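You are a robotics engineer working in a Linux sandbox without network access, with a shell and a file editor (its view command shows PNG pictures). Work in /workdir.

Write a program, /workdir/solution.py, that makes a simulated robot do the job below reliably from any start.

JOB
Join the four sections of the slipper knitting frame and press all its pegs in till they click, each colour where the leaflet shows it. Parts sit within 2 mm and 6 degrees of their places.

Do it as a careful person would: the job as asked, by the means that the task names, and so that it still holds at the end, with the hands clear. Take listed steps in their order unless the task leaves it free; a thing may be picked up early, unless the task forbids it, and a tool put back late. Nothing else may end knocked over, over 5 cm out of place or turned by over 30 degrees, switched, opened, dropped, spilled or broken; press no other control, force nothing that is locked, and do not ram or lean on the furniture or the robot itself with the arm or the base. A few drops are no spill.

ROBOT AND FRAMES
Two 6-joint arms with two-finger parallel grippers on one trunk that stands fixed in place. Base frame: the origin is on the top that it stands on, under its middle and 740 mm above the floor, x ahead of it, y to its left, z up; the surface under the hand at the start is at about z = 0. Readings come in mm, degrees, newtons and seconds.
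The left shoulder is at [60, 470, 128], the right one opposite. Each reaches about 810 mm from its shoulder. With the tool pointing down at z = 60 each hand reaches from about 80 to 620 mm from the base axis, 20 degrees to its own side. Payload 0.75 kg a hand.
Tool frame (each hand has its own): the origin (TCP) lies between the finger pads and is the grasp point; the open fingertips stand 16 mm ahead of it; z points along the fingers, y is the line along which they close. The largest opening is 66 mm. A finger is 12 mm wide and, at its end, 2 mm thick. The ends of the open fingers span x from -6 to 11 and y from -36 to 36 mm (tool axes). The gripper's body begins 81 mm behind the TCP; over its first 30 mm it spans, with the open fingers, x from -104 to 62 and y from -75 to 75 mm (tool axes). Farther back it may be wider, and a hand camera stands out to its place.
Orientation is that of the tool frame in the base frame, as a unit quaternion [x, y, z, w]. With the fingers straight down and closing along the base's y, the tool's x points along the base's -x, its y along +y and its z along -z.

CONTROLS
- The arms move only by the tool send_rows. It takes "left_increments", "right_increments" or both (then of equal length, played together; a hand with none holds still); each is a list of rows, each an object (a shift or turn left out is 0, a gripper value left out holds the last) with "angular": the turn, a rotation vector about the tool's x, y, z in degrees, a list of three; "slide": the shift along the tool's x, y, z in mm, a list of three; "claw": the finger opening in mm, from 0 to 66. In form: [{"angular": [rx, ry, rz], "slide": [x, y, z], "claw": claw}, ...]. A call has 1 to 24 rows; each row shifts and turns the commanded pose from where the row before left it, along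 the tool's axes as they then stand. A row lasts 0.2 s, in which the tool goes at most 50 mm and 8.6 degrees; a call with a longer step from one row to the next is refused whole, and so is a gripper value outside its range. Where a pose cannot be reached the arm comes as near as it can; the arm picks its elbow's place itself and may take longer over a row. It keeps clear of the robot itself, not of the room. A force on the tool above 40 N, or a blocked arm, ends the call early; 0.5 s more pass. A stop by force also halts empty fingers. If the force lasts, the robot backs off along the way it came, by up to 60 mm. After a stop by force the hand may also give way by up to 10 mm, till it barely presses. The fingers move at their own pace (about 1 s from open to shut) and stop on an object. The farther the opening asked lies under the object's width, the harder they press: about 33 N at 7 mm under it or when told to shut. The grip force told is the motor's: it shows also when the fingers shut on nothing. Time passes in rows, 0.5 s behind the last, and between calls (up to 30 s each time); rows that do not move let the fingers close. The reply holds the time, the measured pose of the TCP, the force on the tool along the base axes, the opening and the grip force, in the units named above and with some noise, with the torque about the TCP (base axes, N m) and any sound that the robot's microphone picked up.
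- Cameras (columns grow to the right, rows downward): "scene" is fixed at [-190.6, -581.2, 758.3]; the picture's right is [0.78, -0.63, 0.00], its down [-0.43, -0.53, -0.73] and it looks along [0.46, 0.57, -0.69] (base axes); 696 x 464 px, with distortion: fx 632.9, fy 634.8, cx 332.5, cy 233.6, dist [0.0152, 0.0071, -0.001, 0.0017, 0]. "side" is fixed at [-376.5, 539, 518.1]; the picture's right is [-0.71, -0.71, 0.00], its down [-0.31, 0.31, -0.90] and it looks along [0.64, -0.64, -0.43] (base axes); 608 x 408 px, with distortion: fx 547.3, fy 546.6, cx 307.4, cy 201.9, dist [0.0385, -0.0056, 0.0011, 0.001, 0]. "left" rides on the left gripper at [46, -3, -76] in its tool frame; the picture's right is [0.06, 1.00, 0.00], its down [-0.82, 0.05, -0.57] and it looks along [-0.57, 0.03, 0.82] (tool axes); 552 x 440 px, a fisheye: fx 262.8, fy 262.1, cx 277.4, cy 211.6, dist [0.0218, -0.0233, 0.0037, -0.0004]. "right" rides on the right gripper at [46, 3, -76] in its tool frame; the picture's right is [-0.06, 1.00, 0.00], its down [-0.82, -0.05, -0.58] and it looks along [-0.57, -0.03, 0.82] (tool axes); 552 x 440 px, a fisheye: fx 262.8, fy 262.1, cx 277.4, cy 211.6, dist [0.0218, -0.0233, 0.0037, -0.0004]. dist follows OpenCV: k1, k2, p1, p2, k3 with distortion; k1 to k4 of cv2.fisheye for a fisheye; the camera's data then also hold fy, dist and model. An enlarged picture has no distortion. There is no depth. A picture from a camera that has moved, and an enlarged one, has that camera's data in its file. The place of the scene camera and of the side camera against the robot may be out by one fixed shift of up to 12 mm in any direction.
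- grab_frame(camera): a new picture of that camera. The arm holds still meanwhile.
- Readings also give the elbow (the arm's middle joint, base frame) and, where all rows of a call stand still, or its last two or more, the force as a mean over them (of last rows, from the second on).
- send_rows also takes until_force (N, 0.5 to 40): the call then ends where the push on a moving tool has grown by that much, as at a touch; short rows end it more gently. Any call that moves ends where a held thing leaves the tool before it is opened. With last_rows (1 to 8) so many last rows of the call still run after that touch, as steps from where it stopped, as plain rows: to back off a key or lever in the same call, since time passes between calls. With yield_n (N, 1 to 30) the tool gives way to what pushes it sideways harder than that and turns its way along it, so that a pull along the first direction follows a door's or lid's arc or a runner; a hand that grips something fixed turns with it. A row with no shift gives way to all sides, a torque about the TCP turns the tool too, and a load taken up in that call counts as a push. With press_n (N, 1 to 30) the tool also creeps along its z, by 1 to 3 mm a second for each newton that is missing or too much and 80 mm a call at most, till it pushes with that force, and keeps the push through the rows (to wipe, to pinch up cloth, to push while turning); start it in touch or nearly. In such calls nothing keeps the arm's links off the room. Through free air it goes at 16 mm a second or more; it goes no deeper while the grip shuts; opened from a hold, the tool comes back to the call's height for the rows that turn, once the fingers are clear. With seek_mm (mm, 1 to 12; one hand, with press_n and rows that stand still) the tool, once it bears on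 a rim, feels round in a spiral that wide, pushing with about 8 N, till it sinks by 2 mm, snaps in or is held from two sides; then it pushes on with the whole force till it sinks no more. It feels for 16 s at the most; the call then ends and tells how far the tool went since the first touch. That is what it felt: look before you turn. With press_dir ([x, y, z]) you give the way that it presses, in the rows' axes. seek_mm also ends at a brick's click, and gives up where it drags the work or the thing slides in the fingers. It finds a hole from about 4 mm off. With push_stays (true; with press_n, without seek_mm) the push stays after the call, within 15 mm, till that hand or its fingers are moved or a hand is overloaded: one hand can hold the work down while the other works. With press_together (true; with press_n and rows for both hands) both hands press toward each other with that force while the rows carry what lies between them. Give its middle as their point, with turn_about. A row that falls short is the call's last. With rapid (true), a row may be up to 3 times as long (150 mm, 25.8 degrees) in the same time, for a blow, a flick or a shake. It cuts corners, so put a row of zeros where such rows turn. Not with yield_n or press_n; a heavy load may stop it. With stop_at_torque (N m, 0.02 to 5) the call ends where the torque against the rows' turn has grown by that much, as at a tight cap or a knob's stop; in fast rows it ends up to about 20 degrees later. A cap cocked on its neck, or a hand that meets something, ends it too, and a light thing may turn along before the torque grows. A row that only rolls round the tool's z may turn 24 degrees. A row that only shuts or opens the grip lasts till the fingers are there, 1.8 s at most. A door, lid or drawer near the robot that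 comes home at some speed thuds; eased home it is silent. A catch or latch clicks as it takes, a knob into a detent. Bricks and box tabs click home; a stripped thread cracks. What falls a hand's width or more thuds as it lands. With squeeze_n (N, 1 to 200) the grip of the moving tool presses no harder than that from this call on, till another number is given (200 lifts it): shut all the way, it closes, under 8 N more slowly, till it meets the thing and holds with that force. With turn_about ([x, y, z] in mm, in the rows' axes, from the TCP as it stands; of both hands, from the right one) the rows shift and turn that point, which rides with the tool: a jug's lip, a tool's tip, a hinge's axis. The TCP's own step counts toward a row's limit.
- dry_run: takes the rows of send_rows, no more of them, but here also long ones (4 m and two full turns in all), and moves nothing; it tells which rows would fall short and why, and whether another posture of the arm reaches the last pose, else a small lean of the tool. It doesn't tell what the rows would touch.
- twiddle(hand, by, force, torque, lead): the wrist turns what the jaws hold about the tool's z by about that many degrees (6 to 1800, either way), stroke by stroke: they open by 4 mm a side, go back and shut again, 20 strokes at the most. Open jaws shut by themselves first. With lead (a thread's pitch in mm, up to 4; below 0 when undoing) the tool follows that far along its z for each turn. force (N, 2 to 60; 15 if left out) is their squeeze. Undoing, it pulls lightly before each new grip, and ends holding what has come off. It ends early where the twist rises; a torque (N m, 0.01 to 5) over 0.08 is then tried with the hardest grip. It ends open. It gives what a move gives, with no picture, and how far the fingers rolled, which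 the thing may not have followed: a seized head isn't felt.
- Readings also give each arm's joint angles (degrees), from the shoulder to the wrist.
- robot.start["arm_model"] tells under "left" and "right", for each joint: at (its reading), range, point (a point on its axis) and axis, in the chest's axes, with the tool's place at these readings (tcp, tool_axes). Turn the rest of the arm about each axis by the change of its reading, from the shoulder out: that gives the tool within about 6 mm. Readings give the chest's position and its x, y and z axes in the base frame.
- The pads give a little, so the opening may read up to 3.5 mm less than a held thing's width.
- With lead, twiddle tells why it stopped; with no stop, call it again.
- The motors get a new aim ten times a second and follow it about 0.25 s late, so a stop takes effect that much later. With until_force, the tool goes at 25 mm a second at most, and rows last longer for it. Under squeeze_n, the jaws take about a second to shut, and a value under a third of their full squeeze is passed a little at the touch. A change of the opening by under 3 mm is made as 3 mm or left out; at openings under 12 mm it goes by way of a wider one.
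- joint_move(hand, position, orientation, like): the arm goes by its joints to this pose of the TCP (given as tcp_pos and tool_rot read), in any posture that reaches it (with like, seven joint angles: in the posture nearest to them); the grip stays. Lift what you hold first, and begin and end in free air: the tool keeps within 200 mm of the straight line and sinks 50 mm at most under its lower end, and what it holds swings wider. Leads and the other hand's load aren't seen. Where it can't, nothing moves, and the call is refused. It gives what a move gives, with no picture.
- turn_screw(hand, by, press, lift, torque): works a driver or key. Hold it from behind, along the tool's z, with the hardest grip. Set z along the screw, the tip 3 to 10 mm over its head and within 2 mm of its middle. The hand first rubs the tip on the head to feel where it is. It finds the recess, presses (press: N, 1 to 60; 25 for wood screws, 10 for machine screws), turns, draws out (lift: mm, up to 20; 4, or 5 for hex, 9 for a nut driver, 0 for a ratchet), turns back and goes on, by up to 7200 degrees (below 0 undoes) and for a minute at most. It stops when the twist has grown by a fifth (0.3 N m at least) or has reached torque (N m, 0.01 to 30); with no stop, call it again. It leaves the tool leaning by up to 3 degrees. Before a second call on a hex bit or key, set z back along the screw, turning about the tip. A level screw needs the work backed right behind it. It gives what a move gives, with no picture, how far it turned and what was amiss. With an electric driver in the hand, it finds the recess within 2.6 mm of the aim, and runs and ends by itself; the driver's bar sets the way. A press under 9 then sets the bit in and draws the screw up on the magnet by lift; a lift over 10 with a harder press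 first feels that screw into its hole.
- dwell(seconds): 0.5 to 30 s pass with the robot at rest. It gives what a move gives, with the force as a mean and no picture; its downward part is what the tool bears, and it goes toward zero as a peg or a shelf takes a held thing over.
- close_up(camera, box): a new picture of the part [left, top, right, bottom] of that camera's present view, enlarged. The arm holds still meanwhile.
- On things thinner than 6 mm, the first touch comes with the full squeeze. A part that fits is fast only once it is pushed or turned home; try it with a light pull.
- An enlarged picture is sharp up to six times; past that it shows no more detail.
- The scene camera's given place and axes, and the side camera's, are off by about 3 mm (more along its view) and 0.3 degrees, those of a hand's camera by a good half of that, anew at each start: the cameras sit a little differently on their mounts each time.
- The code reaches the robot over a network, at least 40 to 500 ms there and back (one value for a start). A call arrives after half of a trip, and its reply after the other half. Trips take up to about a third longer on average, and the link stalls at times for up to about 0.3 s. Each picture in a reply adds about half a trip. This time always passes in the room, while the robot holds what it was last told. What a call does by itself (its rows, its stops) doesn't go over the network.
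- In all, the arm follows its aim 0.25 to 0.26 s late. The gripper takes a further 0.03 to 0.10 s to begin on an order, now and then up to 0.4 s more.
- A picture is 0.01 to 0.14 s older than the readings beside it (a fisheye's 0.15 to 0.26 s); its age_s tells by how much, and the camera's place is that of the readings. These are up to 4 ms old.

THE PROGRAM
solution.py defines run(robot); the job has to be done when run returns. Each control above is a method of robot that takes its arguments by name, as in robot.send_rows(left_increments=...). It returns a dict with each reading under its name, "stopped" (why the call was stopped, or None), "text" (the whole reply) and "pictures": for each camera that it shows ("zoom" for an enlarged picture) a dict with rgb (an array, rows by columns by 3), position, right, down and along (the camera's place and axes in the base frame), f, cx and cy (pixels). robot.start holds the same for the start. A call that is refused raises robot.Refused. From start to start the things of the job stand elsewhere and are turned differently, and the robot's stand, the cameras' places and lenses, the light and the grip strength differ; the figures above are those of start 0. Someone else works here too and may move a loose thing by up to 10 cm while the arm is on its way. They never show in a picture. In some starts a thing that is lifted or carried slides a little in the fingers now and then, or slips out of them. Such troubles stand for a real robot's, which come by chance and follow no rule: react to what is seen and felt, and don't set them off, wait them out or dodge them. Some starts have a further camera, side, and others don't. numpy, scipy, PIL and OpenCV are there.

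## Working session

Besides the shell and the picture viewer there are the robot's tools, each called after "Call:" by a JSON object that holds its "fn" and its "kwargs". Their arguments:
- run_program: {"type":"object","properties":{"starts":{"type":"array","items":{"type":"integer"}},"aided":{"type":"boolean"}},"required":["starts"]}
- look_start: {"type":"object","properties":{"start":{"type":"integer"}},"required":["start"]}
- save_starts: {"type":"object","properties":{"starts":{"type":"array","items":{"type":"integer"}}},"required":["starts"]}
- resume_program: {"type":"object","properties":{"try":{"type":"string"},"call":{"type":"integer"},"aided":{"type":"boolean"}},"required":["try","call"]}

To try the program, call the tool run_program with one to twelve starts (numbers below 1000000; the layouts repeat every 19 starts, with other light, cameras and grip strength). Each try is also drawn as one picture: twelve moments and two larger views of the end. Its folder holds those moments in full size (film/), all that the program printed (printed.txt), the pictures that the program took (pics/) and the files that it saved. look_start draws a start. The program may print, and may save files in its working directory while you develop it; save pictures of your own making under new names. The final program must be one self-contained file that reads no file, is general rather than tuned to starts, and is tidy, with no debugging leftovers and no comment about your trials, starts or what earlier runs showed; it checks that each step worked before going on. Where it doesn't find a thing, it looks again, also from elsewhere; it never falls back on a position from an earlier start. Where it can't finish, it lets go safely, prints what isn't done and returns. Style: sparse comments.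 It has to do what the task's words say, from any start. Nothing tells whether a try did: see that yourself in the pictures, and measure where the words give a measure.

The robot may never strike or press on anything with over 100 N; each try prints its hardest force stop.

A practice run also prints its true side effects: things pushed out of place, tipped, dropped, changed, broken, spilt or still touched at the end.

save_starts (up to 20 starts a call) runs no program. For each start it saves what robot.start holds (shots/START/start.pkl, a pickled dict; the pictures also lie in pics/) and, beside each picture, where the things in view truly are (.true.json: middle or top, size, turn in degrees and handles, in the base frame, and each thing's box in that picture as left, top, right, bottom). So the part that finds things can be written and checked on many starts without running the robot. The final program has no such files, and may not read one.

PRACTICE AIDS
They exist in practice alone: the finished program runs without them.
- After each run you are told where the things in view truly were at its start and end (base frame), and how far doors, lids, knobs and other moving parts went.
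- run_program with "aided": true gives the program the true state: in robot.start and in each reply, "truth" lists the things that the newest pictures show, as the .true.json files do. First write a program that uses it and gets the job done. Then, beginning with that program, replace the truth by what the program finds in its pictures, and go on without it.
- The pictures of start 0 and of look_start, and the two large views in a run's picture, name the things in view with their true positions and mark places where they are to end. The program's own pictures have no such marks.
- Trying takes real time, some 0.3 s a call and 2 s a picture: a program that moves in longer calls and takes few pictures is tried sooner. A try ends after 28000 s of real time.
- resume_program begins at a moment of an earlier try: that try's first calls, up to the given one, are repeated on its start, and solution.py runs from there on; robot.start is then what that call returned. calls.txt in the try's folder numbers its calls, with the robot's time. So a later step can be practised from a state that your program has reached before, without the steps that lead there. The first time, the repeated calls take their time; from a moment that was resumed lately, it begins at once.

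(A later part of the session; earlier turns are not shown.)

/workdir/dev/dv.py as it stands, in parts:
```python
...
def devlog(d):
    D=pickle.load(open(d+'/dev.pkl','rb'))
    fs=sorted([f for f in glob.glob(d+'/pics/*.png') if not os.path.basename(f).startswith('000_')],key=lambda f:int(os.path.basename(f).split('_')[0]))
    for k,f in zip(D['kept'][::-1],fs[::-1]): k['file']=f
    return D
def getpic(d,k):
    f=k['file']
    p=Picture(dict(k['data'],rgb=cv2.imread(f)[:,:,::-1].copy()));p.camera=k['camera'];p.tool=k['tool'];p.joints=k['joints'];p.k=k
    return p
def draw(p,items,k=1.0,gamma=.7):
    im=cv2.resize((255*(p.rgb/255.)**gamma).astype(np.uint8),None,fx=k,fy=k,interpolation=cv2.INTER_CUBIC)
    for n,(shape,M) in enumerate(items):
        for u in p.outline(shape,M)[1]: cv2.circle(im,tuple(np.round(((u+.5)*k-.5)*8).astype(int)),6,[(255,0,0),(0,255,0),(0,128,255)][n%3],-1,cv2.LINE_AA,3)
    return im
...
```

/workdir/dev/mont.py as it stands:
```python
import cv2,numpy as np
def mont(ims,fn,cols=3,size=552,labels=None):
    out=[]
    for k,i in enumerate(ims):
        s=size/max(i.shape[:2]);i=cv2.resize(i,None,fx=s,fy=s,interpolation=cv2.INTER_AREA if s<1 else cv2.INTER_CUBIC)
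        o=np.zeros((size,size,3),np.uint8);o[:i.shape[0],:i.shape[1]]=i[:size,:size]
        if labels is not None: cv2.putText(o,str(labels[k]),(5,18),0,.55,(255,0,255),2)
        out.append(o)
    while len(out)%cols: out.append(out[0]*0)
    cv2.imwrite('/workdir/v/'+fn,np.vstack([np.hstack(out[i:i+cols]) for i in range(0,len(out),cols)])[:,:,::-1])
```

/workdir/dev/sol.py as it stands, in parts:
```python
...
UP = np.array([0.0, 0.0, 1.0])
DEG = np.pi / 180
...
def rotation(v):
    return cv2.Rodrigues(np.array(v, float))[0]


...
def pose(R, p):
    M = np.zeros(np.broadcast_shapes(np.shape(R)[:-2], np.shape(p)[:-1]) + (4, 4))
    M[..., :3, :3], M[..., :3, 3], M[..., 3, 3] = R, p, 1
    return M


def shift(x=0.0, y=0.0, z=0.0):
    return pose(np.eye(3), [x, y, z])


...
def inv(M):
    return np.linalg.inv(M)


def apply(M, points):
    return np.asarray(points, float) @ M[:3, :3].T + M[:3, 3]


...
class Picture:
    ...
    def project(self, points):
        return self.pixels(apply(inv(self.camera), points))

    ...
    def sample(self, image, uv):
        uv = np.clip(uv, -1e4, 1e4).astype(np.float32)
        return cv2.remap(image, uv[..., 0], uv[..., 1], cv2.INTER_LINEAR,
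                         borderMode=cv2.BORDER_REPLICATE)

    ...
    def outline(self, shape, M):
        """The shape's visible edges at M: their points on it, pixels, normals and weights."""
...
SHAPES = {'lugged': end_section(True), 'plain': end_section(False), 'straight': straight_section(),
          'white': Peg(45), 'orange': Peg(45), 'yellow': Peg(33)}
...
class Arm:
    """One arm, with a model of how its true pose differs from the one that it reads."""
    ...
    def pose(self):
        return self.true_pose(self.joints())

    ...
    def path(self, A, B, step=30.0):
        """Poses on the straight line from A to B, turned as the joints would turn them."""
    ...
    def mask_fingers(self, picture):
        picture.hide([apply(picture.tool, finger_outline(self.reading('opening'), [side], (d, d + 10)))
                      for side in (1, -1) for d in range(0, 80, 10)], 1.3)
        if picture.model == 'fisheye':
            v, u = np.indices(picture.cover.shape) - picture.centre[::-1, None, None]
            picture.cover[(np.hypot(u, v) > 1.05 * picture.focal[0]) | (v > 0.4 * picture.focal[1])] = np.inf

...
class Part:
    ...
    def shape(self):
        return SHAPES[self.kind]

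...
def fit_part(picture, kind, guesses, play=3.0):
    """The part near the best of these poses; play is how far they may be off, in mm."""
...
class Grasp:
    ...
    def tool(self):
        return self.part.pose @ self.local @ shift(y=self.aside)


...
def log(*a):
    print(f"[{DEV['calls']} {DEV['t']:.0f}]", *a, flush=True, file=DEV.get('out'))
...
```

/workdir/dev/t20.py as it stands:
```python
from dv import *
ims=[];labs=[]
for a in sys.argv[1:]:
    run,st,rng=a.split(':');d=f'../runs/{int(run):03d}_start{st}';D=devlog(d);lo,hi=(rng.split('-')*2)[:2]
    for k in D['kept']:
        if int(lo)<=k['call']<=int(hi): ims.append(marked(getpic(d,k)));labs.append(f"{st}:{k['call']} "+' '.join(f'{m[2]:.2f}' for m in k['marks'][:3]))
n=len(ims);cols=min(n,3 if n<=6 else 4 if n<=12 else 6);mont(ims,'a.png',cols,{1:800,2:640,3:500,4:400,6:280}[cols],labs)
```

```bash
cd /workdir/dev; cat lg.sh; ./lg.sh 19 9 715 800 'frame |^\S+ \S+ +(lugged|plain|straight) ' | cut -c1-150
```

```text
#!/bin/bash
# lg.sh run start from to [exclude regex]
grep -v "  mat " /workdir/runs/$(printf %03d $1)_start$2/log.txt | awk -F'[][ ]' -v a=$3 -v b=$4 '$2>=a && $2<=b' | sed 's/np.float64//g; s/array//g; s/  */ /g' | grep -v "${5:-XXXX}" | cut -c1-170
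[716 1246] in hand white 0.97 [ 0.07 -0.04 -0.49 0.21 -1.18 0.19]
[716 1246] frame 0.85 [0.4 0.32 0.44 0.03 0. 0.03]
[716 1246] plain 0.91 [ 0. -0.01 0. -0.01 -0. -0.02]
[716 1246] miss [-0.51 -0.73] [ 0.17 0.97 -0.24] 5.1
[717 1248] miss [-0.62 0.3 ] [ 0.35 0.85 -0.18] 4.6
[718 1250] miss [-0.01 -0.65] [ 0.17 0.97 -0.24] 5.2
[720 1252] in hand white 0.95 [ 0.02 -0.01 -0.46 -0.03 -1.27 0. ]
[720 1252] frame 0.83 [-0.31 -0.11 -0.09 -0.04 0.03 0.01]
[720 1252] plain 0.88 [ 0. -0.01 -0. -0.01 -0. 0. ]
[720 1252] entered? 0 [0.31 0.91 1.03] -1.0 [-0.01 -3.15 0.07] [-0.1 1.5 5.8]
[722 1254] in hand white 0.95 [ 0.06 0.1 -0.23 -0.36 -0.21 -0.27]
[722 1254] frame 0.82 [-0.02 0.06 -0.02 0.03 0.01 0.01]
[722 1254] plain 0.88 [-0.01 0. -0. -0.01 -0. -0.02]
[722 1254] entered? 8 [0.08 1.27 0.8 ] -0.8 [ 0.37 -3.41 0.11] [ 0.5 0. 15.6]
[726 1259] in hand white 0.9 [-0.07 -0.03 0.32 0.03 -0.1 0.02]
[726 1259] frame 0.81 [ 0.01 -0.12 0.13 0.05 0.04 -0.02]
[726 1259] plain 0.88 [-0.01 0.01 -0. -0.01 -0. -0.04]
[726 1259] miss [-0.05 0.75] [ 0.09 0.13 -0.08] 4.6
[727 1261] miss [-0.14 0.62] [ 0.09 0.13 -0.08] 4.7
[728 1262] miss [ 0.04 -0.61] [-0.01 0.37 -0.18] 5.8
[730 1264] in hand white 0.92 [ 0.03 0.01 -0.12 0.08 0.1 0.06]
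[730 1264] frame 0.85 [ 0.56 0.21 -0.12 -0.02 -0.04 0.02]
[730 1264] plain 0.9 [-0.02 0.02 -0. -0.01 -0. -0.06]
[730 1264] entered? 0 [-0.23 0.31 0.84] -0.8 [ 0.27 -1.03 0.26] [-0.8 2.4 2.1]
[732 1266] in hand white 0.95 [-0.02 -0.06 0.04 0.22 -0.09 0.16]
[732 1266] frame 0.83 [-0.07 -0. -0.01 -0.02 0.04 0.01]
[732 1266] plain 0.87 [-0.01 0.01 -0. -0.01 -0. -0.04]
[732 1266] entered? 8 [0.01 0.27 0.88] -0.9 [-0. -1.15 0.27] [-1. 1.1 12.7]
[734 1268] in hand white 0.98 [-0.03 0.1 -0.09 -0.43 0.23 -0.32]
[734 1268] frame 0.84 [-0.04 0.04 -0.05 -0.01 0.01 0.02]
[734 1268] plain 0.88 [-0.01 0.01 -0. -0.01 -0. -0.02]
[734 1268] entered? 5 [-0.4 0.42 0.71] -0.7 [ 0.52 -0.99 0.24] [-1.6 1.3 19.1]
[737 1272] in hand white 0.95 [-0.01 0.04 0.08 -0.2 -0.19 -0.15]
[737 1272] frame 0.82 [ 0.07 -0.04 0.36 0.01 0. -0.01]
[737 1272] plain 0.87 [-0.01 0. -0. -0.01 -0. -0.01]
[737 1272] miss [-0.19 1.34] [-0.09 -0.01 0.25] 5.0
[738 1274] miss [-0.18 0.73] [-0.1 0.17 0.18] 5.4
[739 1275] miss [-0.18 -0.67] [-0.29 0.47 0.04] 6.2
[740 1276] miss [-0.28 -0.01] [-0.28 0.29 0.12] 5.9
[742 1279] in hand white 0.95 [-0. -0.03 -0.08 0.12 -0.21 0.09]
[742 1279] frame 0.82 [ 0.09 0.08 -0.32 -0.01 -0.01 0. ]
[742 1279] plain 0.88 [-0.01 0.01 -0. -0.01 -0. -0. ]
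[742 1279] entered? 0 [-0.76 0.28 0.94] -0.9 [ 0.56 -1.45 -0.06] [0.3 1.6 2.3]
[744 1281] in hand white 0.92 [ 0.02 -0.07 -0.08 0.34 0.1 0.25]
[744 1281] frame 0.83 [-0.1 -0.01 -0.07 -0.02 0.02 -0.02]
[744 1281] plain 0.89 [-0.01 0.01 0. -0.01 -0. -0.02]
[744 1281] entered? 8 [-0.45 0.15 0.79] -0.8 [ 0.14 -1.37 -0.04] [-0.2 0.5 12.9]
[746 1283] in hand white 0.95 [-0. -0.04 0.02 0.13 -0.03 0.09]
[746 1283] frame 0.83 [ 0.03 -0.02 0.02 0.01 0.02 0. ]
[746 1283] plain 0.88 [-0. 0. 0. -0.01 -0. -0. ]
[746 1283] entered? 5 [-0.31 0.12 0.77] -0.8 [-0.02 -1.42 -0.06] [-1.4 1.2 17.1]
[749 1286] in hand white 0.97 [-0.02 -0.03 0.16 0.14 0.49 0.1 ]
[749 1286] frame 0.82 [-0.1 0.19 0.05 0.06 0. 0.01]
[749 1286] plain 0.88 [-0. 0. -0. -0.01 -0. -0. ]
[749 1286] miss [ 0.28 -0.38] [ 0.28 -0.66 -0.06] 5.9
[751 1289] in hand white 0.92 [-0.05 0.08 0.03 -0.41 -0.37 -0.3 ]
[751 1289] frame 0.85 [ 0.14 -0.36 -0.03 -0.02 -0. 0.03]
[751 1289] plain 0.9 [ 0. -0. -0. -0.01 -0. 0.01]
[751 1289] entered? 0 [-1.12 -0.48 0.93] -0.9 [ 0.58 -0.49 -0.05] [-1.6 2.6 4. ]
[755 1294] in hand white 0.97 [ 0.04 0.03 -0.04 -0.16 0.51 -0.12]
[755 1294] frame 0.83 [-0.19 -0.02 0.11 0.03 0.02 -0.03]
[755 1294] plain 0.89 [ 0. 0. -0. -0.01 -0. 0. ]
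[755 1294] miss [0.83 0.62] [-0.22 -0.68 0.03] 4.2
[756 1296] miss [-0.08 0.59] [-0.13 -0.47 0.16] 4.4
[758 1298] in hand white 0.97 [-0.01 0.08 -0.14 -0.33 -0.37 -0.25]
[758 1298] frame 0.82 [ 0.44 -0.25 0.3 0.07 -0.01 -0.07]
[758 1298] plain 0.89 [ 0. -0. 0. -0.01 -0. -0. ]
[758 1298] entered? 0 [ 0.49 -0.24 0.56] -0.6 [ 0.71 -0.43 -0.14] [-1. 2.6 3.2]
[760 1300] in hand white 0.9 [-0.04 -0.1 0.26 0.46 0.35 0.34]
[760 1300] frame 0.84 [ 0.03 0.06 -0.09 -0. 0.02 0. ]
[760 1300] plain 0.9 [-0. 0. 0. -0.01 -0. -0.01]
[760 1300] entered? 8 [ 0.76 -0.67 0.66] -0.7 [ 0.13 -0.12 -0.16] [-0.7 -1.5 13.6]
[762 1302] in hand white 1.0 [-0.13 0.12 0.3 -0.21 1.64 -0.17]
[762 1302] frame 0.85 [-0.22 -0.1 -0.3 -0.02 -0.01 0.01]
[762 1302] plain 0.91 [-0. 0. 0. -0.01 -0. -0.02]
[762 1302] entered? 5 [ 0.1 -1.24 0.48] -0.5 [ 0.43 1.42 -0.12] [-1. 0.2 18.5]
[766 1306] in hand white 0.95 [-0.04 -0.12 0.2 0.47 0.23 0.37]
[766 1306] frame 0.84 [-0.04 0.01 0.23 -0.06 0.02 0. ]
[766 1306] plain 0.91 [-0.02 0.02 0. -0.01 -0. -0.05]
[766 1306] miss [-0.56 0.66] [ 0.68 -0.23 0.03] 5.7
[767 1308] miss [-0.05 -0.39] [ 0.5 -0.11 -0.04] 6.3
[769 1310] in hand white 1.0 [ 0.05 0.01 -0.53 -0.07 -1.33 -0.04]
[769 1310] frame 0.85 [ 0.44 0.19 -0.07 0.01 0.02 -0. ]
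[769 1310] plain 0.91 [-0.02 0.02 -0. -0.01 -0. -0.03]
[769 1310] entered? 0 [0.47 0.85 0.59] -0.6 [-0.12 -2.02 -0.04] [-0.5 -0.5 4.1]
[771 1312] in hand white 0.92 [-0.03 -0.05 0.16 0.2 0.01 0.15]
[771 1312] frame 0.85 [ 0.02 -0.04 -0.07 -0.03 0.01 -0.03]
[771 1312] plain 0.91 [-0.01 0. -0. -0.01 -0. 0.02]
[771 1312] entered? 8 [0.63 0.73 0.71] -0.7 [-0.38 -2.04 -0.06] [-2.4 1.5 13.7]
[773 1314] in hand white 0.95 [ 0. 0.02 -0.16 -0.08 -0.44 -0.05]
[773 1314] frame 0.85 [-0.23 0.1 0.03 -0.04 -0.01 0.02]
[773 1314] plain 0.9 [-0.01 0.01 -0. -0.01 -0. 0. ]
[773 1314] entered? 5 [0.69 1.1 0.74] -0.7 [-0.28 -2.76 -0.11] [-0.3 1.8 19.6]
[774 1316] SETBACK the white part would not go in
[780 1331] down [-0.24 -1.1 0.13] [-0.2 4.2 -0.1]
[784 1335] refit white [((0.9), (0.4), ([0.28, 0.04, 0.48]))]
[786 1339] frame 0.76 [ 1. 0.58 -0.64 -0.06 0.19 0.22]
[786 1339] lugged 0.81 [-0.29 0. 0.01 0. -0.01 1.45]
[786 1339] straight 0.65 [-0.06 0.02 0. -0. -0. -0.27]
[786 1339] straight 0.82 [ 0.04 -0.23 0. 0. 0. -0.25]
[786 1339] plain 0.95 [-0.04 -0.08 0.01 -0. -0.01 -0.03]
[786 1339] joined [([1.38, 0.25, 0.16, 0.39, 0.19, 0.05]), ([-0.05, -0.51, 0.05, -0.4 , -0.05, -0. ]), ([-0.37, 0.33, 0.12, 0.22, -0.33, 0.26])]
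[786 1339] STEP fit_peg ((3, 1),)
[786 1339] take white [ 0.06 -61.09 14.48] left cost 2.0 26.2 0
[786 1339] tight route 11.642571107046642 14
[788 1346] refit white [((0.91), (0.2), ([-0.13, -0.08, -0.19]))]
[794 1356] at grasp [ 0.41 -0.39 1.04] [ 1.8 -4.1 -0.1]
[796 1359] opening 7.7 33.0
[797 1359] in hand white 0.88 [-0.08 -0.69 -0.33 -0.12 0.02 0.2 ]
[797 1359] spin 150 -0.8
[800 1366] in hand white 0.91 [-0.06 0.04 0.02 -0.02 -0.03 -0.02]
[800 1366] frame 0.87 [-1.01 -0.19 -0.15 0.19 -0.13 0.17]
[800 1366] plain 0.96 [-0.15 0.11 0. 0.01 -0. -0.41]
```

```bash
cd /workdir/dev; python t20.py 19:9:732 19:9:744 19:9:760 19:9:800-805
```

```text
(no output)
```

View /workdir/v/a.png

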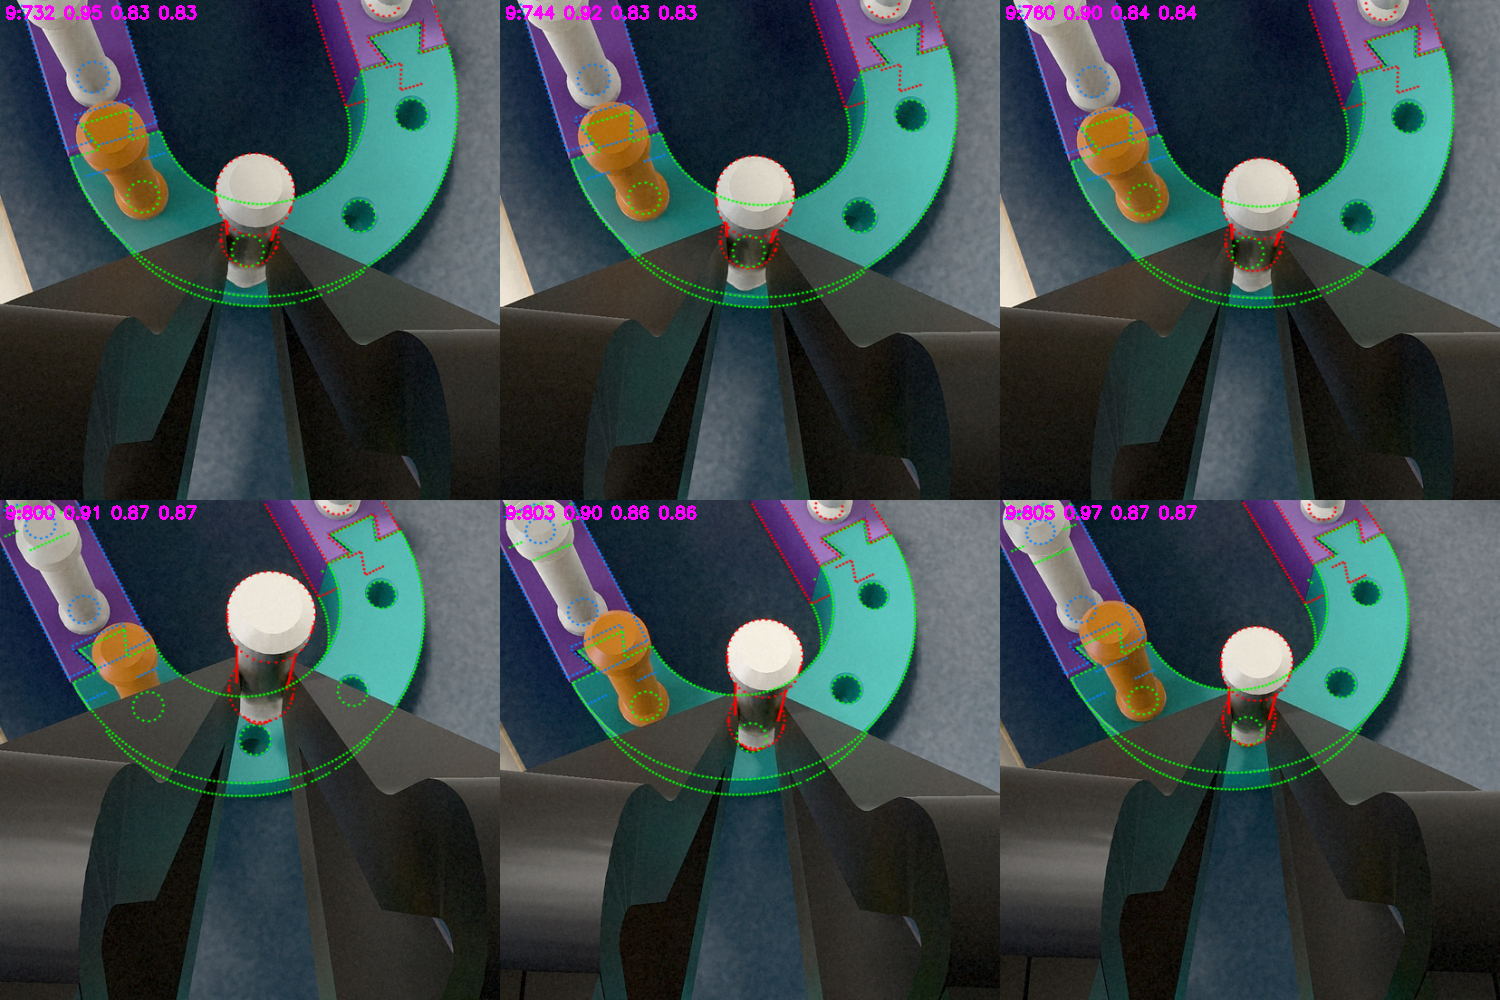

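```bash
cd /workdir/dev; ./lg.sh 19 9 690 715 'frame \| lugged \| plain \| straight ' | cut -c1-130; echo; ./lg.sh 19 18 785 812 'frame \| lugged \| plain \| straight ' | cut -c1-130;  python t20.py 19:9:703-716 19:18:795-806 19:18:958-964 19:9:1040-1046
```

```text
[690 1204] in hand white 0.98 [ 1.44 -0.44 -0.22 -0.07 0.16 -0.34]
[692 1206] in hand white 0.97 [ 0.02 -0.01 -0. -0.07 -0.08 -0. ]
[694 1210] down [-0.08 -1.15 -0.38] [-2. 2. -0.5]
[698 1214] refit white [((0.99), (0.1), ([-0.26, -0.24, 0.19]))]
[698 1214] take white [ 47.68 -13.4 14.19] left cost 0.5 26.2 0
[701 1222] refit white [((0.9), (-0.2), ([-0.75, 1.14, -0.35]))]
[707 1232] at grasp [-0.23 -0.48 0.71] [-0.4 -0.2 0.1]
[709 1235] opening 7.7 32.9
[710 1235] in hand white 0.91 [ 0.18 -0.93 -1.75 0.04 -5.27 0.76]
[710 1235] spin 160 -0.8
[713 1243] in hand white 0.95 [-0.01 0.04 -0.15 -0.08 -0.3 -0.07]

[788 1395] push [-1.18 1.72 -2.2 ] [-0.6 1.9 7.3] None
[789 1397] push [-0.62 0.68 -3.29] [-2.1 2.4 15.6] None
[790 1398] push [-0.54 0.52 -3.99] [-1.4 1.9 21.3] None
[791 1400] push [-0.73 1.43 -7.97] [-0.4 2. 23. ] snap
[792 1402] == checkpoint 
[792 1402] STEP fit_peg ((3, 3),)
[792 1402] take orange [ 88.18 -168.56 13.16] left cost 11.7 21.2 2
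[794 1407] refit orange [((0.91), (0.5), ([1.23, 0.73, 1.38]))]
[802 1418] at grasp [ 0.16 -0.18 -0.12] [-4. 4.3 0.5]
[804 1422] opening 7.3 32.9
[805 1422] in hand orange 0.86 [-0.55 -0.1 -0.2 -0.02 0.5 -0.8 ]
[805 1422] spin 130 12.4
[807 1426] in hand orange 1.0 [-0.02 -0.01 -0.14 0.21 -0.51 0.21]
[811 1433] in hand orange 0.97 [ 0.04 -0.08 -0.25 0.31 0.05 0.31]
[811 1433] miss [-0.12 0.81] [ 0.55 -0.13 -0.04] 5.7
[812 1435] miss [0.02 0.4 ] [ 0.41 -0.07 0.01] 5.9
```

View /workdir/v/a.png

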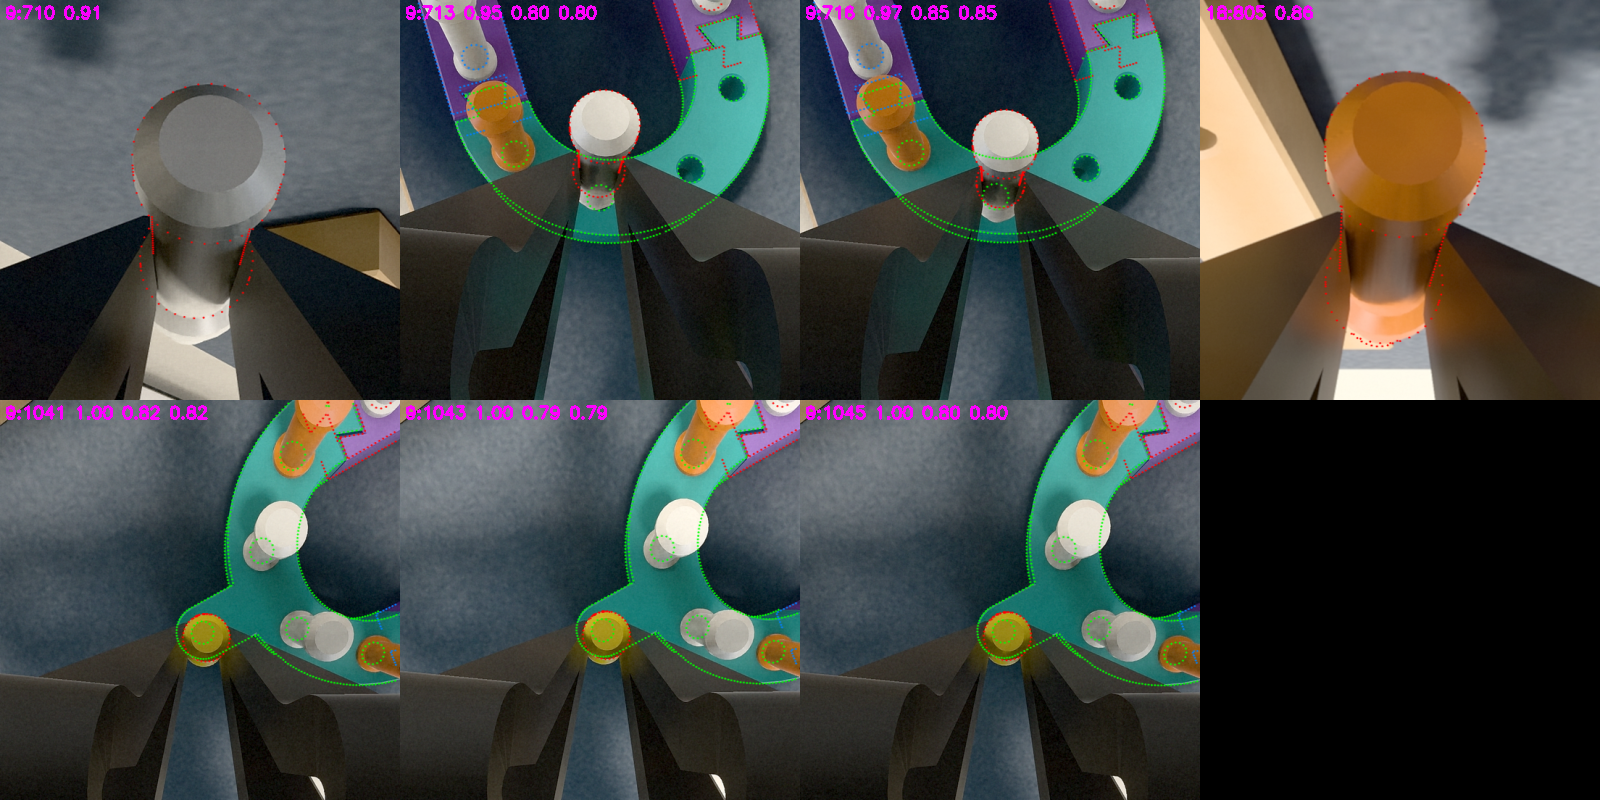

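```bash
cd /workdir/dev; for s in 6 9 13 17 18; do echo == $s; grep -A400 "STEP fit_peg ((0, 4)" ../runs/019_start$s/log.txt | sed 's/np.float64//g; s/array//g; s/  */ /g' | grep -E "take|opening|SETB|entered\? 0|push.*snap|at grasp|spin" | cut -c1-110 | head -24;  grep -A400 "STEP fit_peg ((0, 4)" ../runs/019_start$s/log.txt | grep -A1 opening | grep "in hand" | sed 's/  */ /g'; done
```

```text
== 6
[893 1563] take yellow [24.55 5.43 15. ] left cost 0.0 26.2 0
[898 1575] SETBACK the yellow part was not where it had been
[900 1580] take yellow [-33.82 -76.48 13.86] right cost 0.2 26.2 0
[910 1605] at grasp [-0.57 0.73 -1.65] [ 2.1 4. -0.5]
[912 1608] opening 8.4 32.6
[921 1619] take yellow [-47.21 -50.53 14.73] left cost 0.0 26.2 0
[930 1640] at grasp [ 0.26 -0.85 0.73] [-0.9 1. 0.3]
[932 1642] opening 7.8 32.5
[933 1642] spin 170 -1.3
[943 1661] entered? 0 [-0.6 -0. -4.7] 4.7 [-3.42 -1.81 0.51] [-1.1 -0.4 1.8]
[953 1679] push [-2.28 1.69 -7.45] [ 1.4 -0.1 13.3] snap
[913 1608] in hand yellow 0.93 [ 1.13 -0.25 -0.2 -0.43 1.19 0.3 ]
[933 1642] in hand yellow 0.96 [-0.23 -0.45 -0.28 -0.27 -0.83 0.04]
== 9
[927 1588] take yellow [ -2.08 -155.6 15.3 ] right cost 0.1 26.2 0
[936 1605] at grasp [ 0.23 -0.42 -0.01] [ 0.6 -0.5 -0.9]
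[938 1608] opening 10.4 33.9
[947 1620] take yellow [ -24.46 -145.16 14.08] left cost 0.0 26.2 0
[953 1635] at grasp [ 0.14 -0.73 -0.38] [-0.7 1. -0.1]
[955 1638] opening 9.4 33.1
[956 1638] spin 180 -1.5
[967 1662] entered? 0 [-1.01 -0.34 -3.54] 3.5 [-1.04 0.14 -0.73] [1.2 0.9 4. ]
[991 1712] SETBACK the peg does not stand in its hole
[993 1717] take yellow [-212.93 208.86 4.54] left cost 3.4 26.2 0
[998 1731] at grasp [ 0.11 0.81 -0.28] [-0.3 -0.5 -0.6]
[1000 1734] opening 10.4 32.9
[1009 1746] take yellow [-84.64 250.91 14.32] left cost 0.0 26.2 0
[1017 1763] at grasp [ 0.44 -0.1 -0.68] [ 0. 0.7 -0.9]
[1019 1766] opening 9.5 33.4
[1020 1766] spin 240 -0.3
[1030 1782] entered? 0 [-0.01 -0.54 -1.13] 1.1 [0.64 1.38 0.03] [-1.1 0.6 6.6]
[1041 1795] entered? 0 [-0.22 -0.69 -1.22] 1.2 [ 0.89 1.3 -0.23] [-2.9 3.1 11. ]
[1054 1811] entered? 0 [-1.12 -0.75 -0.81] 0.8 [0.2 1.27 0.69] [-3.2 3.5 8.5]
[1067 1827] entered? 0 [-0.42 0.23 -1.09] 1.1 [0.54 1.44 0.52] [-2.7 3.2 9.4]
[1077 1838] entered? 0 [-1.04 1.17 -1.14] 1.1 [0.95 1.4 0.33] [-4.3 3.2 10.5]
[1091 1856] entered? 0 [ 0.08 0.67 -0.96] 1.0 [ 0.8 1.39 -0.52] [-0.3 2. 3.1]
[1096 1862] SETBACK the yellow part would not go in
[1108 1883] SETBACK the yellow part was not where it had been
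[939 1608] in hand yellow 0.96 [-1.7 -0.14 -0.17 0.19 0. -2.81]
[956 1638] in hand yellow 0.91 [ 5.22 -0.79 -4.41 0.15 -12.72 1.12]
[1001 1734] in hand yellow 0.91 [-0.27 -0.58 -0.05 0.03 0.39 -0.5 ]
[1020 1766] in hand yellow 0.91 [ 5.95 -0.81 -2.35 0.74 -24.31 1.48]
[1118 1903] in hand yellow 0.81 [ 0.55 -1.29 0.5 -2.43 -3.78 -2.21]
== 13
[865 1439] take yellow [ -31.65 -158.57 14.61] right cost 1.1 26.2 0
[871 1452] at grasp [ 0.23 -0.22 -0.33] [ 0.4 1.6 -0.4]
[873 1455] opening 8.4 33.2
[882 1466] take yellow [-61.54 -61.38 14.8 ] left cost 0.0 26.2 0
[892 1485] at grasp [0.29 0.13 0.45] [-0.1 -0.3 -0.3]
[894 1488] opening 7.7 32.8
[895 1488] spin 170 -1.1
[906 1510] entered? 0 [-0.43 0.27 -3.42] 3.4 [-2.65 1.13 -0.24] [0. 0.2 4.4]
[922 1536] push [-2.94 2.34 -7.7 ] [-1.5 0.7 20.1] snap
[874 1455] in hand yellow 0.94 [ 1.11 -0.68 -0.68 0.12 0.19 0.03]
[895 1488] in hand yellow 0.96 [-0.93 -0.42 -0.24 0.34 -0.21 -0.18]
== 17
[891 1525] take yellow [-23.24 12.43 14.26] left cost 0.1 26.2 0
[898 1535] at grasp [-0.26 0.48 0.76] [-2.1 3.5 0.2]
[900 1538] opening 8.5 33.1
[909 1550] take yellow [-32.75 -3.78 14.62] left cost 1.5 26.2 0
[915 1564] at grasp [ 0.33 -0.71 0.05] [-0.2 -1.8 0.4]
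[917 1567] opening 8.0 32.5
[918 1567] spin 170 -1.5
[929 1584] entered? 0 [-0. 0.14 -4. ] 4.0 [-1.28 -0.76 -1.28] [1.3 0.8 2.3]
[946 1610] push [-2.27 2.13 -7.96] [-1.6 0.5 21.3] snap
[901 1538] in hand yellow 0.96 [ 0.04 -0.6 -0.07 0.01 0.43 -0.92]
[918 1567] in hand yellow 0.87 [ 0.06 -0.65 -0.14 -0.4 -1.06 0.07]
== 18
[1062 1823] take yellow [ -82.34 -275.71 13.77] right cost 1.6 26.2 0
[1068 1837] at grasp [ 0.37 -0.58 1.03] [ 0.4 -0.2 0.3]
[1070 1840] opening 8.4 33.2
[1079 1852] take yellow [ -93.97 -130.56 14.35] left cost 0.0 26.2 0
[1089 1872] at grasp [-0.07 0.68 -1.49] [ 0.7 1.7 -0.5]
[1091 1875] opening 8.0 32.7
[1092 1875] spin 170 -1.1
[1109 1905] entered? 0 [-0.17 0.24 -2.96] 3.0 [-2.57 0.7 -1.19] [0.8 2. 3.8]
[1125 1929] push [-2.29 1.91 -8.23] [-1.4 1.9 24.6] snap
[1071 1840] in hand yellow 0.97 [ 0.68 -0.8 -0.03 0.1 0.82 0.07]
[1092 1875] in hand yellow 0.93 [-1.48 -0.24 -0.53 0.28 -0.51 -0.32]
```

```bash
cd /workdir/dev; python t20.py 19:9:950-956 19:9:1012-1020 19:6:933 19:13:895 19:17:918 19:18:1092 19:9:1118 19:9:939 19:9:1001 19:6:913; ./lg.sh 19 9 945 992 'frame \| lugged \| plain \| straight ' | cut -c1-130;
```

```text
[947 1620] refit yellow [((1.0), (0.0), ([ 0.2 , -0.31, 0.08]))]
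[947 1620] take yellow [ -24.46 -145.16 14.08] left cost 0.0 26.2 0
[948 1625] tight route 5.836383359766252 14
[950 1630] refit yellow [((0.91), (0.4), ([ 1.51, -0.07, 0.36]))]
[953 1635] at grasp [ 0.14 -0.73 -0.38] [-0.7 1. -0.1]
[955 1638] opening 9.4 33.1
[956 1638] in hand yellow 0.91 [ 5.22 -0.79 -4.41 0.15 -12.72 1.12]
[956 1638] spin 180 -1.5
[959 1647] in hand yellow 0.94 [-0.04 -0.01 0.29 0.24 -0.37 0.16]
[961 1651] in hand yellow 0.99 [-0.01 -0. 0. -0.42 0.08 -0.26]
[961 1651] miss [-0.05 1.49] [-0.24 0.57 -0.26] 5.1
[962 1656] miss [-0.24 1.33] [-0.6 0.48 0.14] 5.2
[963 1657] miss [ 0.81 -0.02] [-0.68 0.15 1.05] 4.3
[964 1659] miss [-0.7 0.7] [-0.93 0.32 0.73] 4.8
[965 1660] miss [-0.2 -0.1] [-1.03 0.14 1.12] 4.2
[967 1662] in hand yellow 0.94 [ 0.02 0. -0.01 0.05 -0.1 0.03]
[967 1662] entered? 0 [-1.01 -0.34 -3.54] 3.5 [-1.04 0.14 -0.73] [1.2 0.9 4. ]
[969 1664] in hand yellow 0.95 [-0.01 0. 0.02 0.01 0. 0.01]
[969 1664] entered? 8 [-0.98 -0.31 -3.56] 3.6 [-0.94 0.18 -0.67] [ 0.2 0.4 11.4]
[971 1666] in hand yellow 0.99 [-0. 0. 0.02 0.02 -0.08 0.01]
[971 1666] entered? 5 [-1.03 -0.33 -3.55] 3.5 [-0.83 0.13 -0.84] [ 0.2 0.4 15.6]
[976 1676] peg (0, 4) 0.2 [ 0.07 -0.2 8.44 8.36 -0.76 -0.06]
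[978 1679] peg (0, 4) 0.26 [-0.14 0.01 7.49 -7.28 5.62 0.09]
[981 1692] peg (0, 4) 0.31 [-0.16 0.25 6.84 8.8 -0.66 -0.05]
[981 1692] seek yellow [-43.52 174.94 41.52]
[991 1712] SETBACK the peg does not stand in its hole
```

View /workdir/v/a.png

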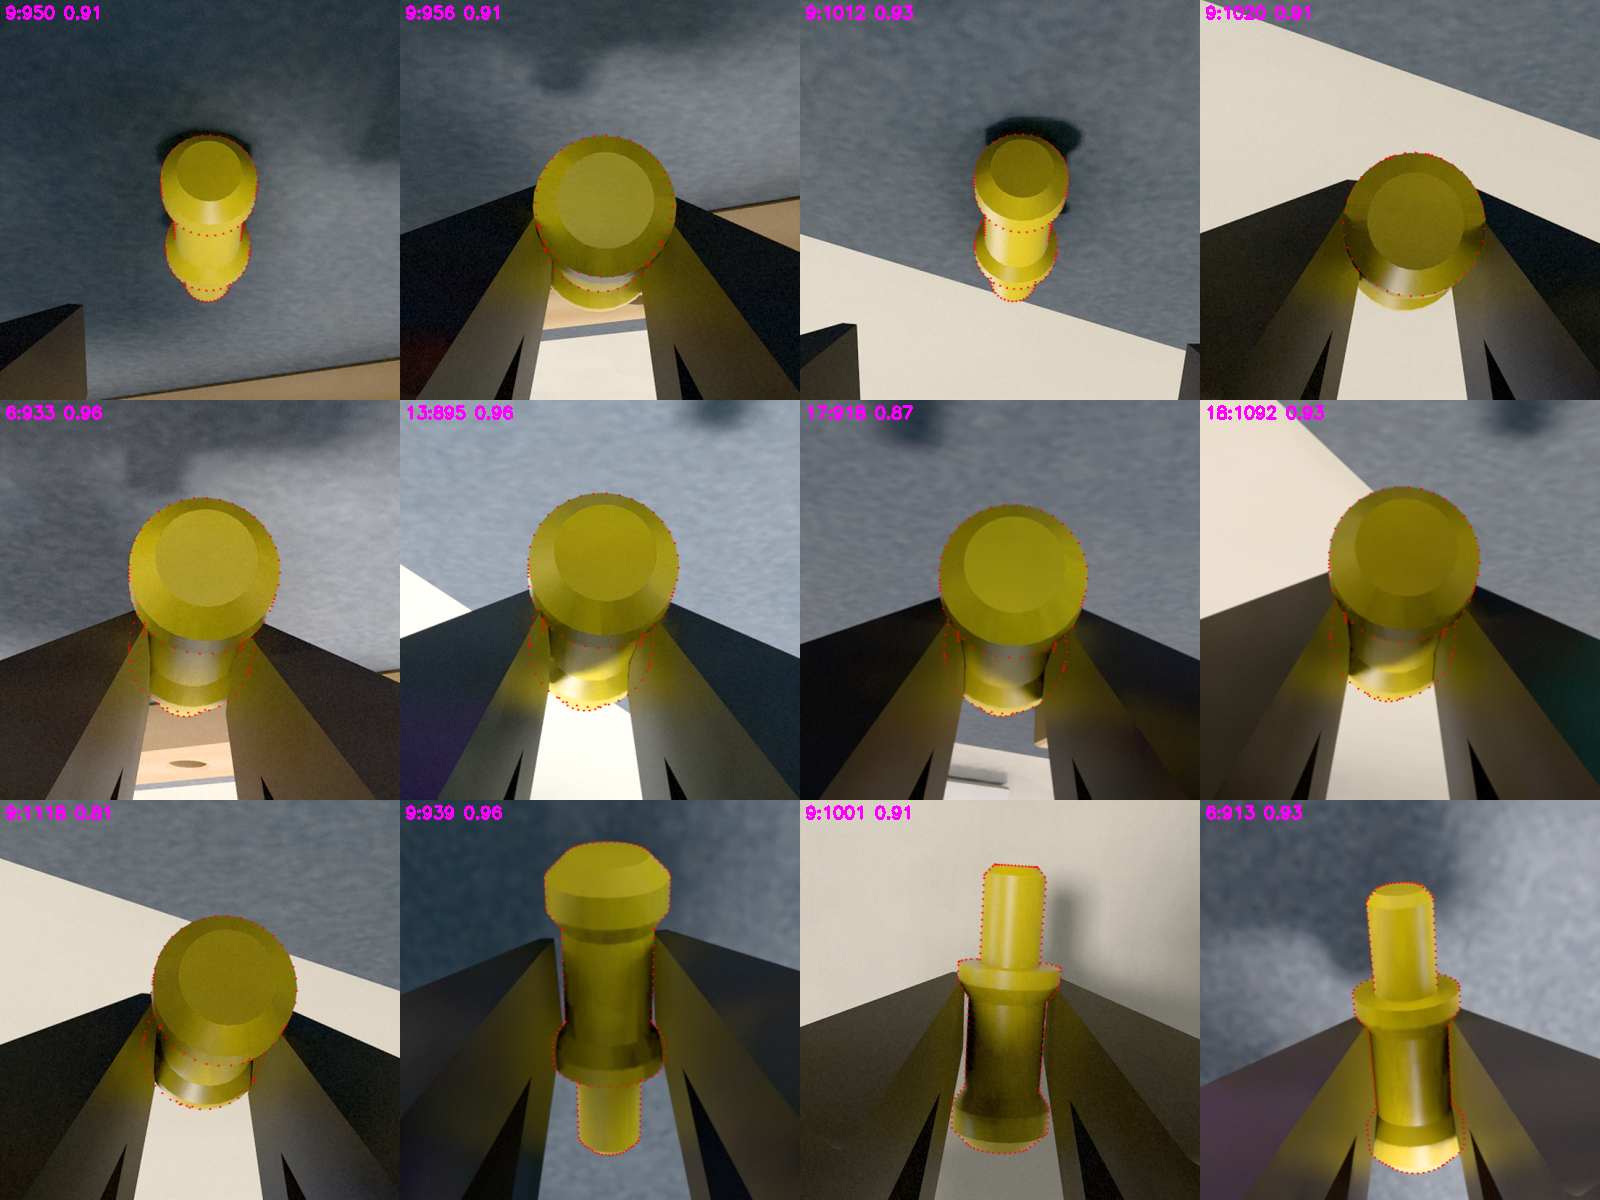

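```bash
cd /workdir/dev; cat > t27.py <<'E'
from dv import *
import re
out=[]
for d in sorted(glob.glob('../runs/01[89]_start*')):
    if not os.path.exists(d+'/dev.pkl'): continue
    D=devlog(d);L=open(d+'/log.txt').read()
    calls={int(m.group(1)):m.group(2) for m in re.finditer(r'\[(\d+) \d+\]\s+in hand (white|orange|yellow)',L)}
    opening={int(m.group(1))+1 for m in re.finditer(r'\[(\d+) \d+\]\s+opening',L)}
    for k in D['kept']:
        if k['call'] in calls and k['marks'] and k['marks'][0][0]==calls[k['call']]:
            M=k['camera']@k['marks'][0][1];held=inv(k['tool'])@M
            if held[2,2]<-0.25 and abs(held[1,2])<0.5: out.append((d,k,calls[k['call']],M,k['call'] in opening))
print(len(out),sum(o[4] for o in out));pickle.dump(out,open('held.pkl','wb'))
E
python t27.py; cat > t28.py <<'E'
from dv import *
import time
data=pickle.load(open('held.pkl','rb'))
class A: pass
def load(d,k):
    p=getpic(d,k);a=A();a.reading=lambda n:k['opening'];Arm.mask_fingers(a,p);return p
def evidence(p,shape,M):
    points,uv,normals,weights=p.outline(shape,M)
    if len(uv)<5: return -99
    scale=p.focal[0]/np.linalg.norm(apply(M,points)-p.camera[:3,3],axis=1)[:,None]
    a,b=(p.sample(p.channels,(uv+k*0.25*scale*normals)[None])[0] for k in (1,-1))
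    step=np.linalg.norm(a-b,axis=1)/np.sqrt(a[:,0]+b[:,0]+8)
    ring=np.isin(points[:,2],shape.profile[:,1])
    return ((step/(step+1.5)-0.25)*weights*ring).sum()
def tilted(p,shape,M,a):
    head=apply(M,(shape.length-2)*UP)
    return pose(rotation(p.tool[:3,1]*a*DEG),head)@shift(*-head)@M
if __name__=='__main__':
    rng=np.random.default_rng(0);res=[];t=time.time()
    for n,(d,k,kind,M,first) in enumerate(data):
        if not first and n%6: continue
        p=load(d,k);shape=SHAPES[kind];angles=np.arange(-24,24.1,1.5)
        ev=np.array([evidence(p,shape,tilted(p,shape,M,a)) for a in angles])
        cands=[fit_part(p,kind,[tilted(p,shape,M,angles[j])],0.5) for j in np.argsort(-ev)[:3]]
        best=max(cands,key=lambda c:evidence(p,shape,c.pose))
        dt=np.linalg.norm((best.pose-M)[:3,3]);e0=evidence(p,shape,M);e1=evidence(p,shape,best.pose)
        res.append((n,dt,e0,e1,best.pose,first))
    pickle.dump(res,open('held_res.pkl','wb'))
    dts=np.array([r[1] for r in res]);print(len(res),time.time()-t,np.percentile(dts,[50,80,90,95,99]),(dts>1.5).sum())
    for r in res:
        if r[1]>1.5: print(data[r[0]][0][-11:],data[r[0]][1]['call'],data[r[0]][2],r[5],np.array(r[1:4]))
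E
python t28.py
```

```text
1003 180
310 31.14366602897644 [0.04 0.77 1.32 2.6  6.48] 26
018_start12 581 white True [ 1.84 11.96 15.05]
018_start12 749 white True [ 1.82  9.72 11.37]
018_start15 340 white True [ 2.61 10.55 11.81]
018_start15 429 white True [ 7.9   8.79 10.01]
/018_start3 578 white True [ 2.96  8.54 10.85]
/018_start3 858 yellow True [ 3.6  15.47 18.06]
/018_start4 527 white True [ 2.26 12.49 15.41]
/018_start4 1086 orange True [ 3.47 17.53 17.58]
/018_start5 336 orange False [ 6.91 14.93 14.96]
/018_start5 534 white False [ 1.66 14.66 14.92]
/018_start5 1150 yellow False [11.77 16.2  17.38]
/018_start5 1191 yellow True [ 2.58 10.54 13.41]
/018_start7 711 white True [ 3.5  10.36 11.15]
019_start13 482 white True [ 1.91 11.74 11.39]
019_start13 597 white True [1.72 8.93 9.21]
019_start18 544 white True [1.96 8.64 9.77]
019_start18 611 white False [ 4.8  18.68 20.5 ]
019_start18 708 white True [ 1.52 12.21 12.21]
019_start18 768 white True [2.87 7.83 7.88]
/019_start6 816 white False [ 2.52 12.28 14.12]
/019_start9 312 white False [ 2.68 21.89 22.06]
/019_start9 710 white True [ 3.83  9.31 11.  ]
/019_start9 746 white False [ 6.5  16.76 21.44]
/019_start9 762 white False [ 5.32 17.06 21.82]
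/019_start9 797 white True [ 3.48 10.88 12.1 ]
/019_start9 959 yellow False [ 6.28 12.05 16.36]
```

```bash
cd /workdir/dev; cat > t29.py <<'E'
from t28 import *
res=pickle.load(open('held_res.pkl','rb'));ims=[];labs=[]
for n,dt,e0,e1,B,first in res:
    if dt>1.7:
        d,k,kind,M,_=data[n];p=load(d,k);s=SHAPES[kind]
        uv=p.project(apply(M,s.solid));c=(uv.min(0)+uv.max(0))/2;h=np.ptp(uv,axis=0).max()*0.68
        kk=2;im=draw(p,[(s,M),(s,B)],kk);x0,y0=np.maximum(0,(c-h)*kk).astype(int);w=int(2*h*kk)
        ims.append(im[y0:y0+w,x0:x0+w]);labs.append(f"{d[-11:]}:{k['call']} {e0:.1f} {e1:.1f}")
mont(ims[:24],'a.png',6,320,labs[:24])
E
python t29.py
```

```text
(no output)
```

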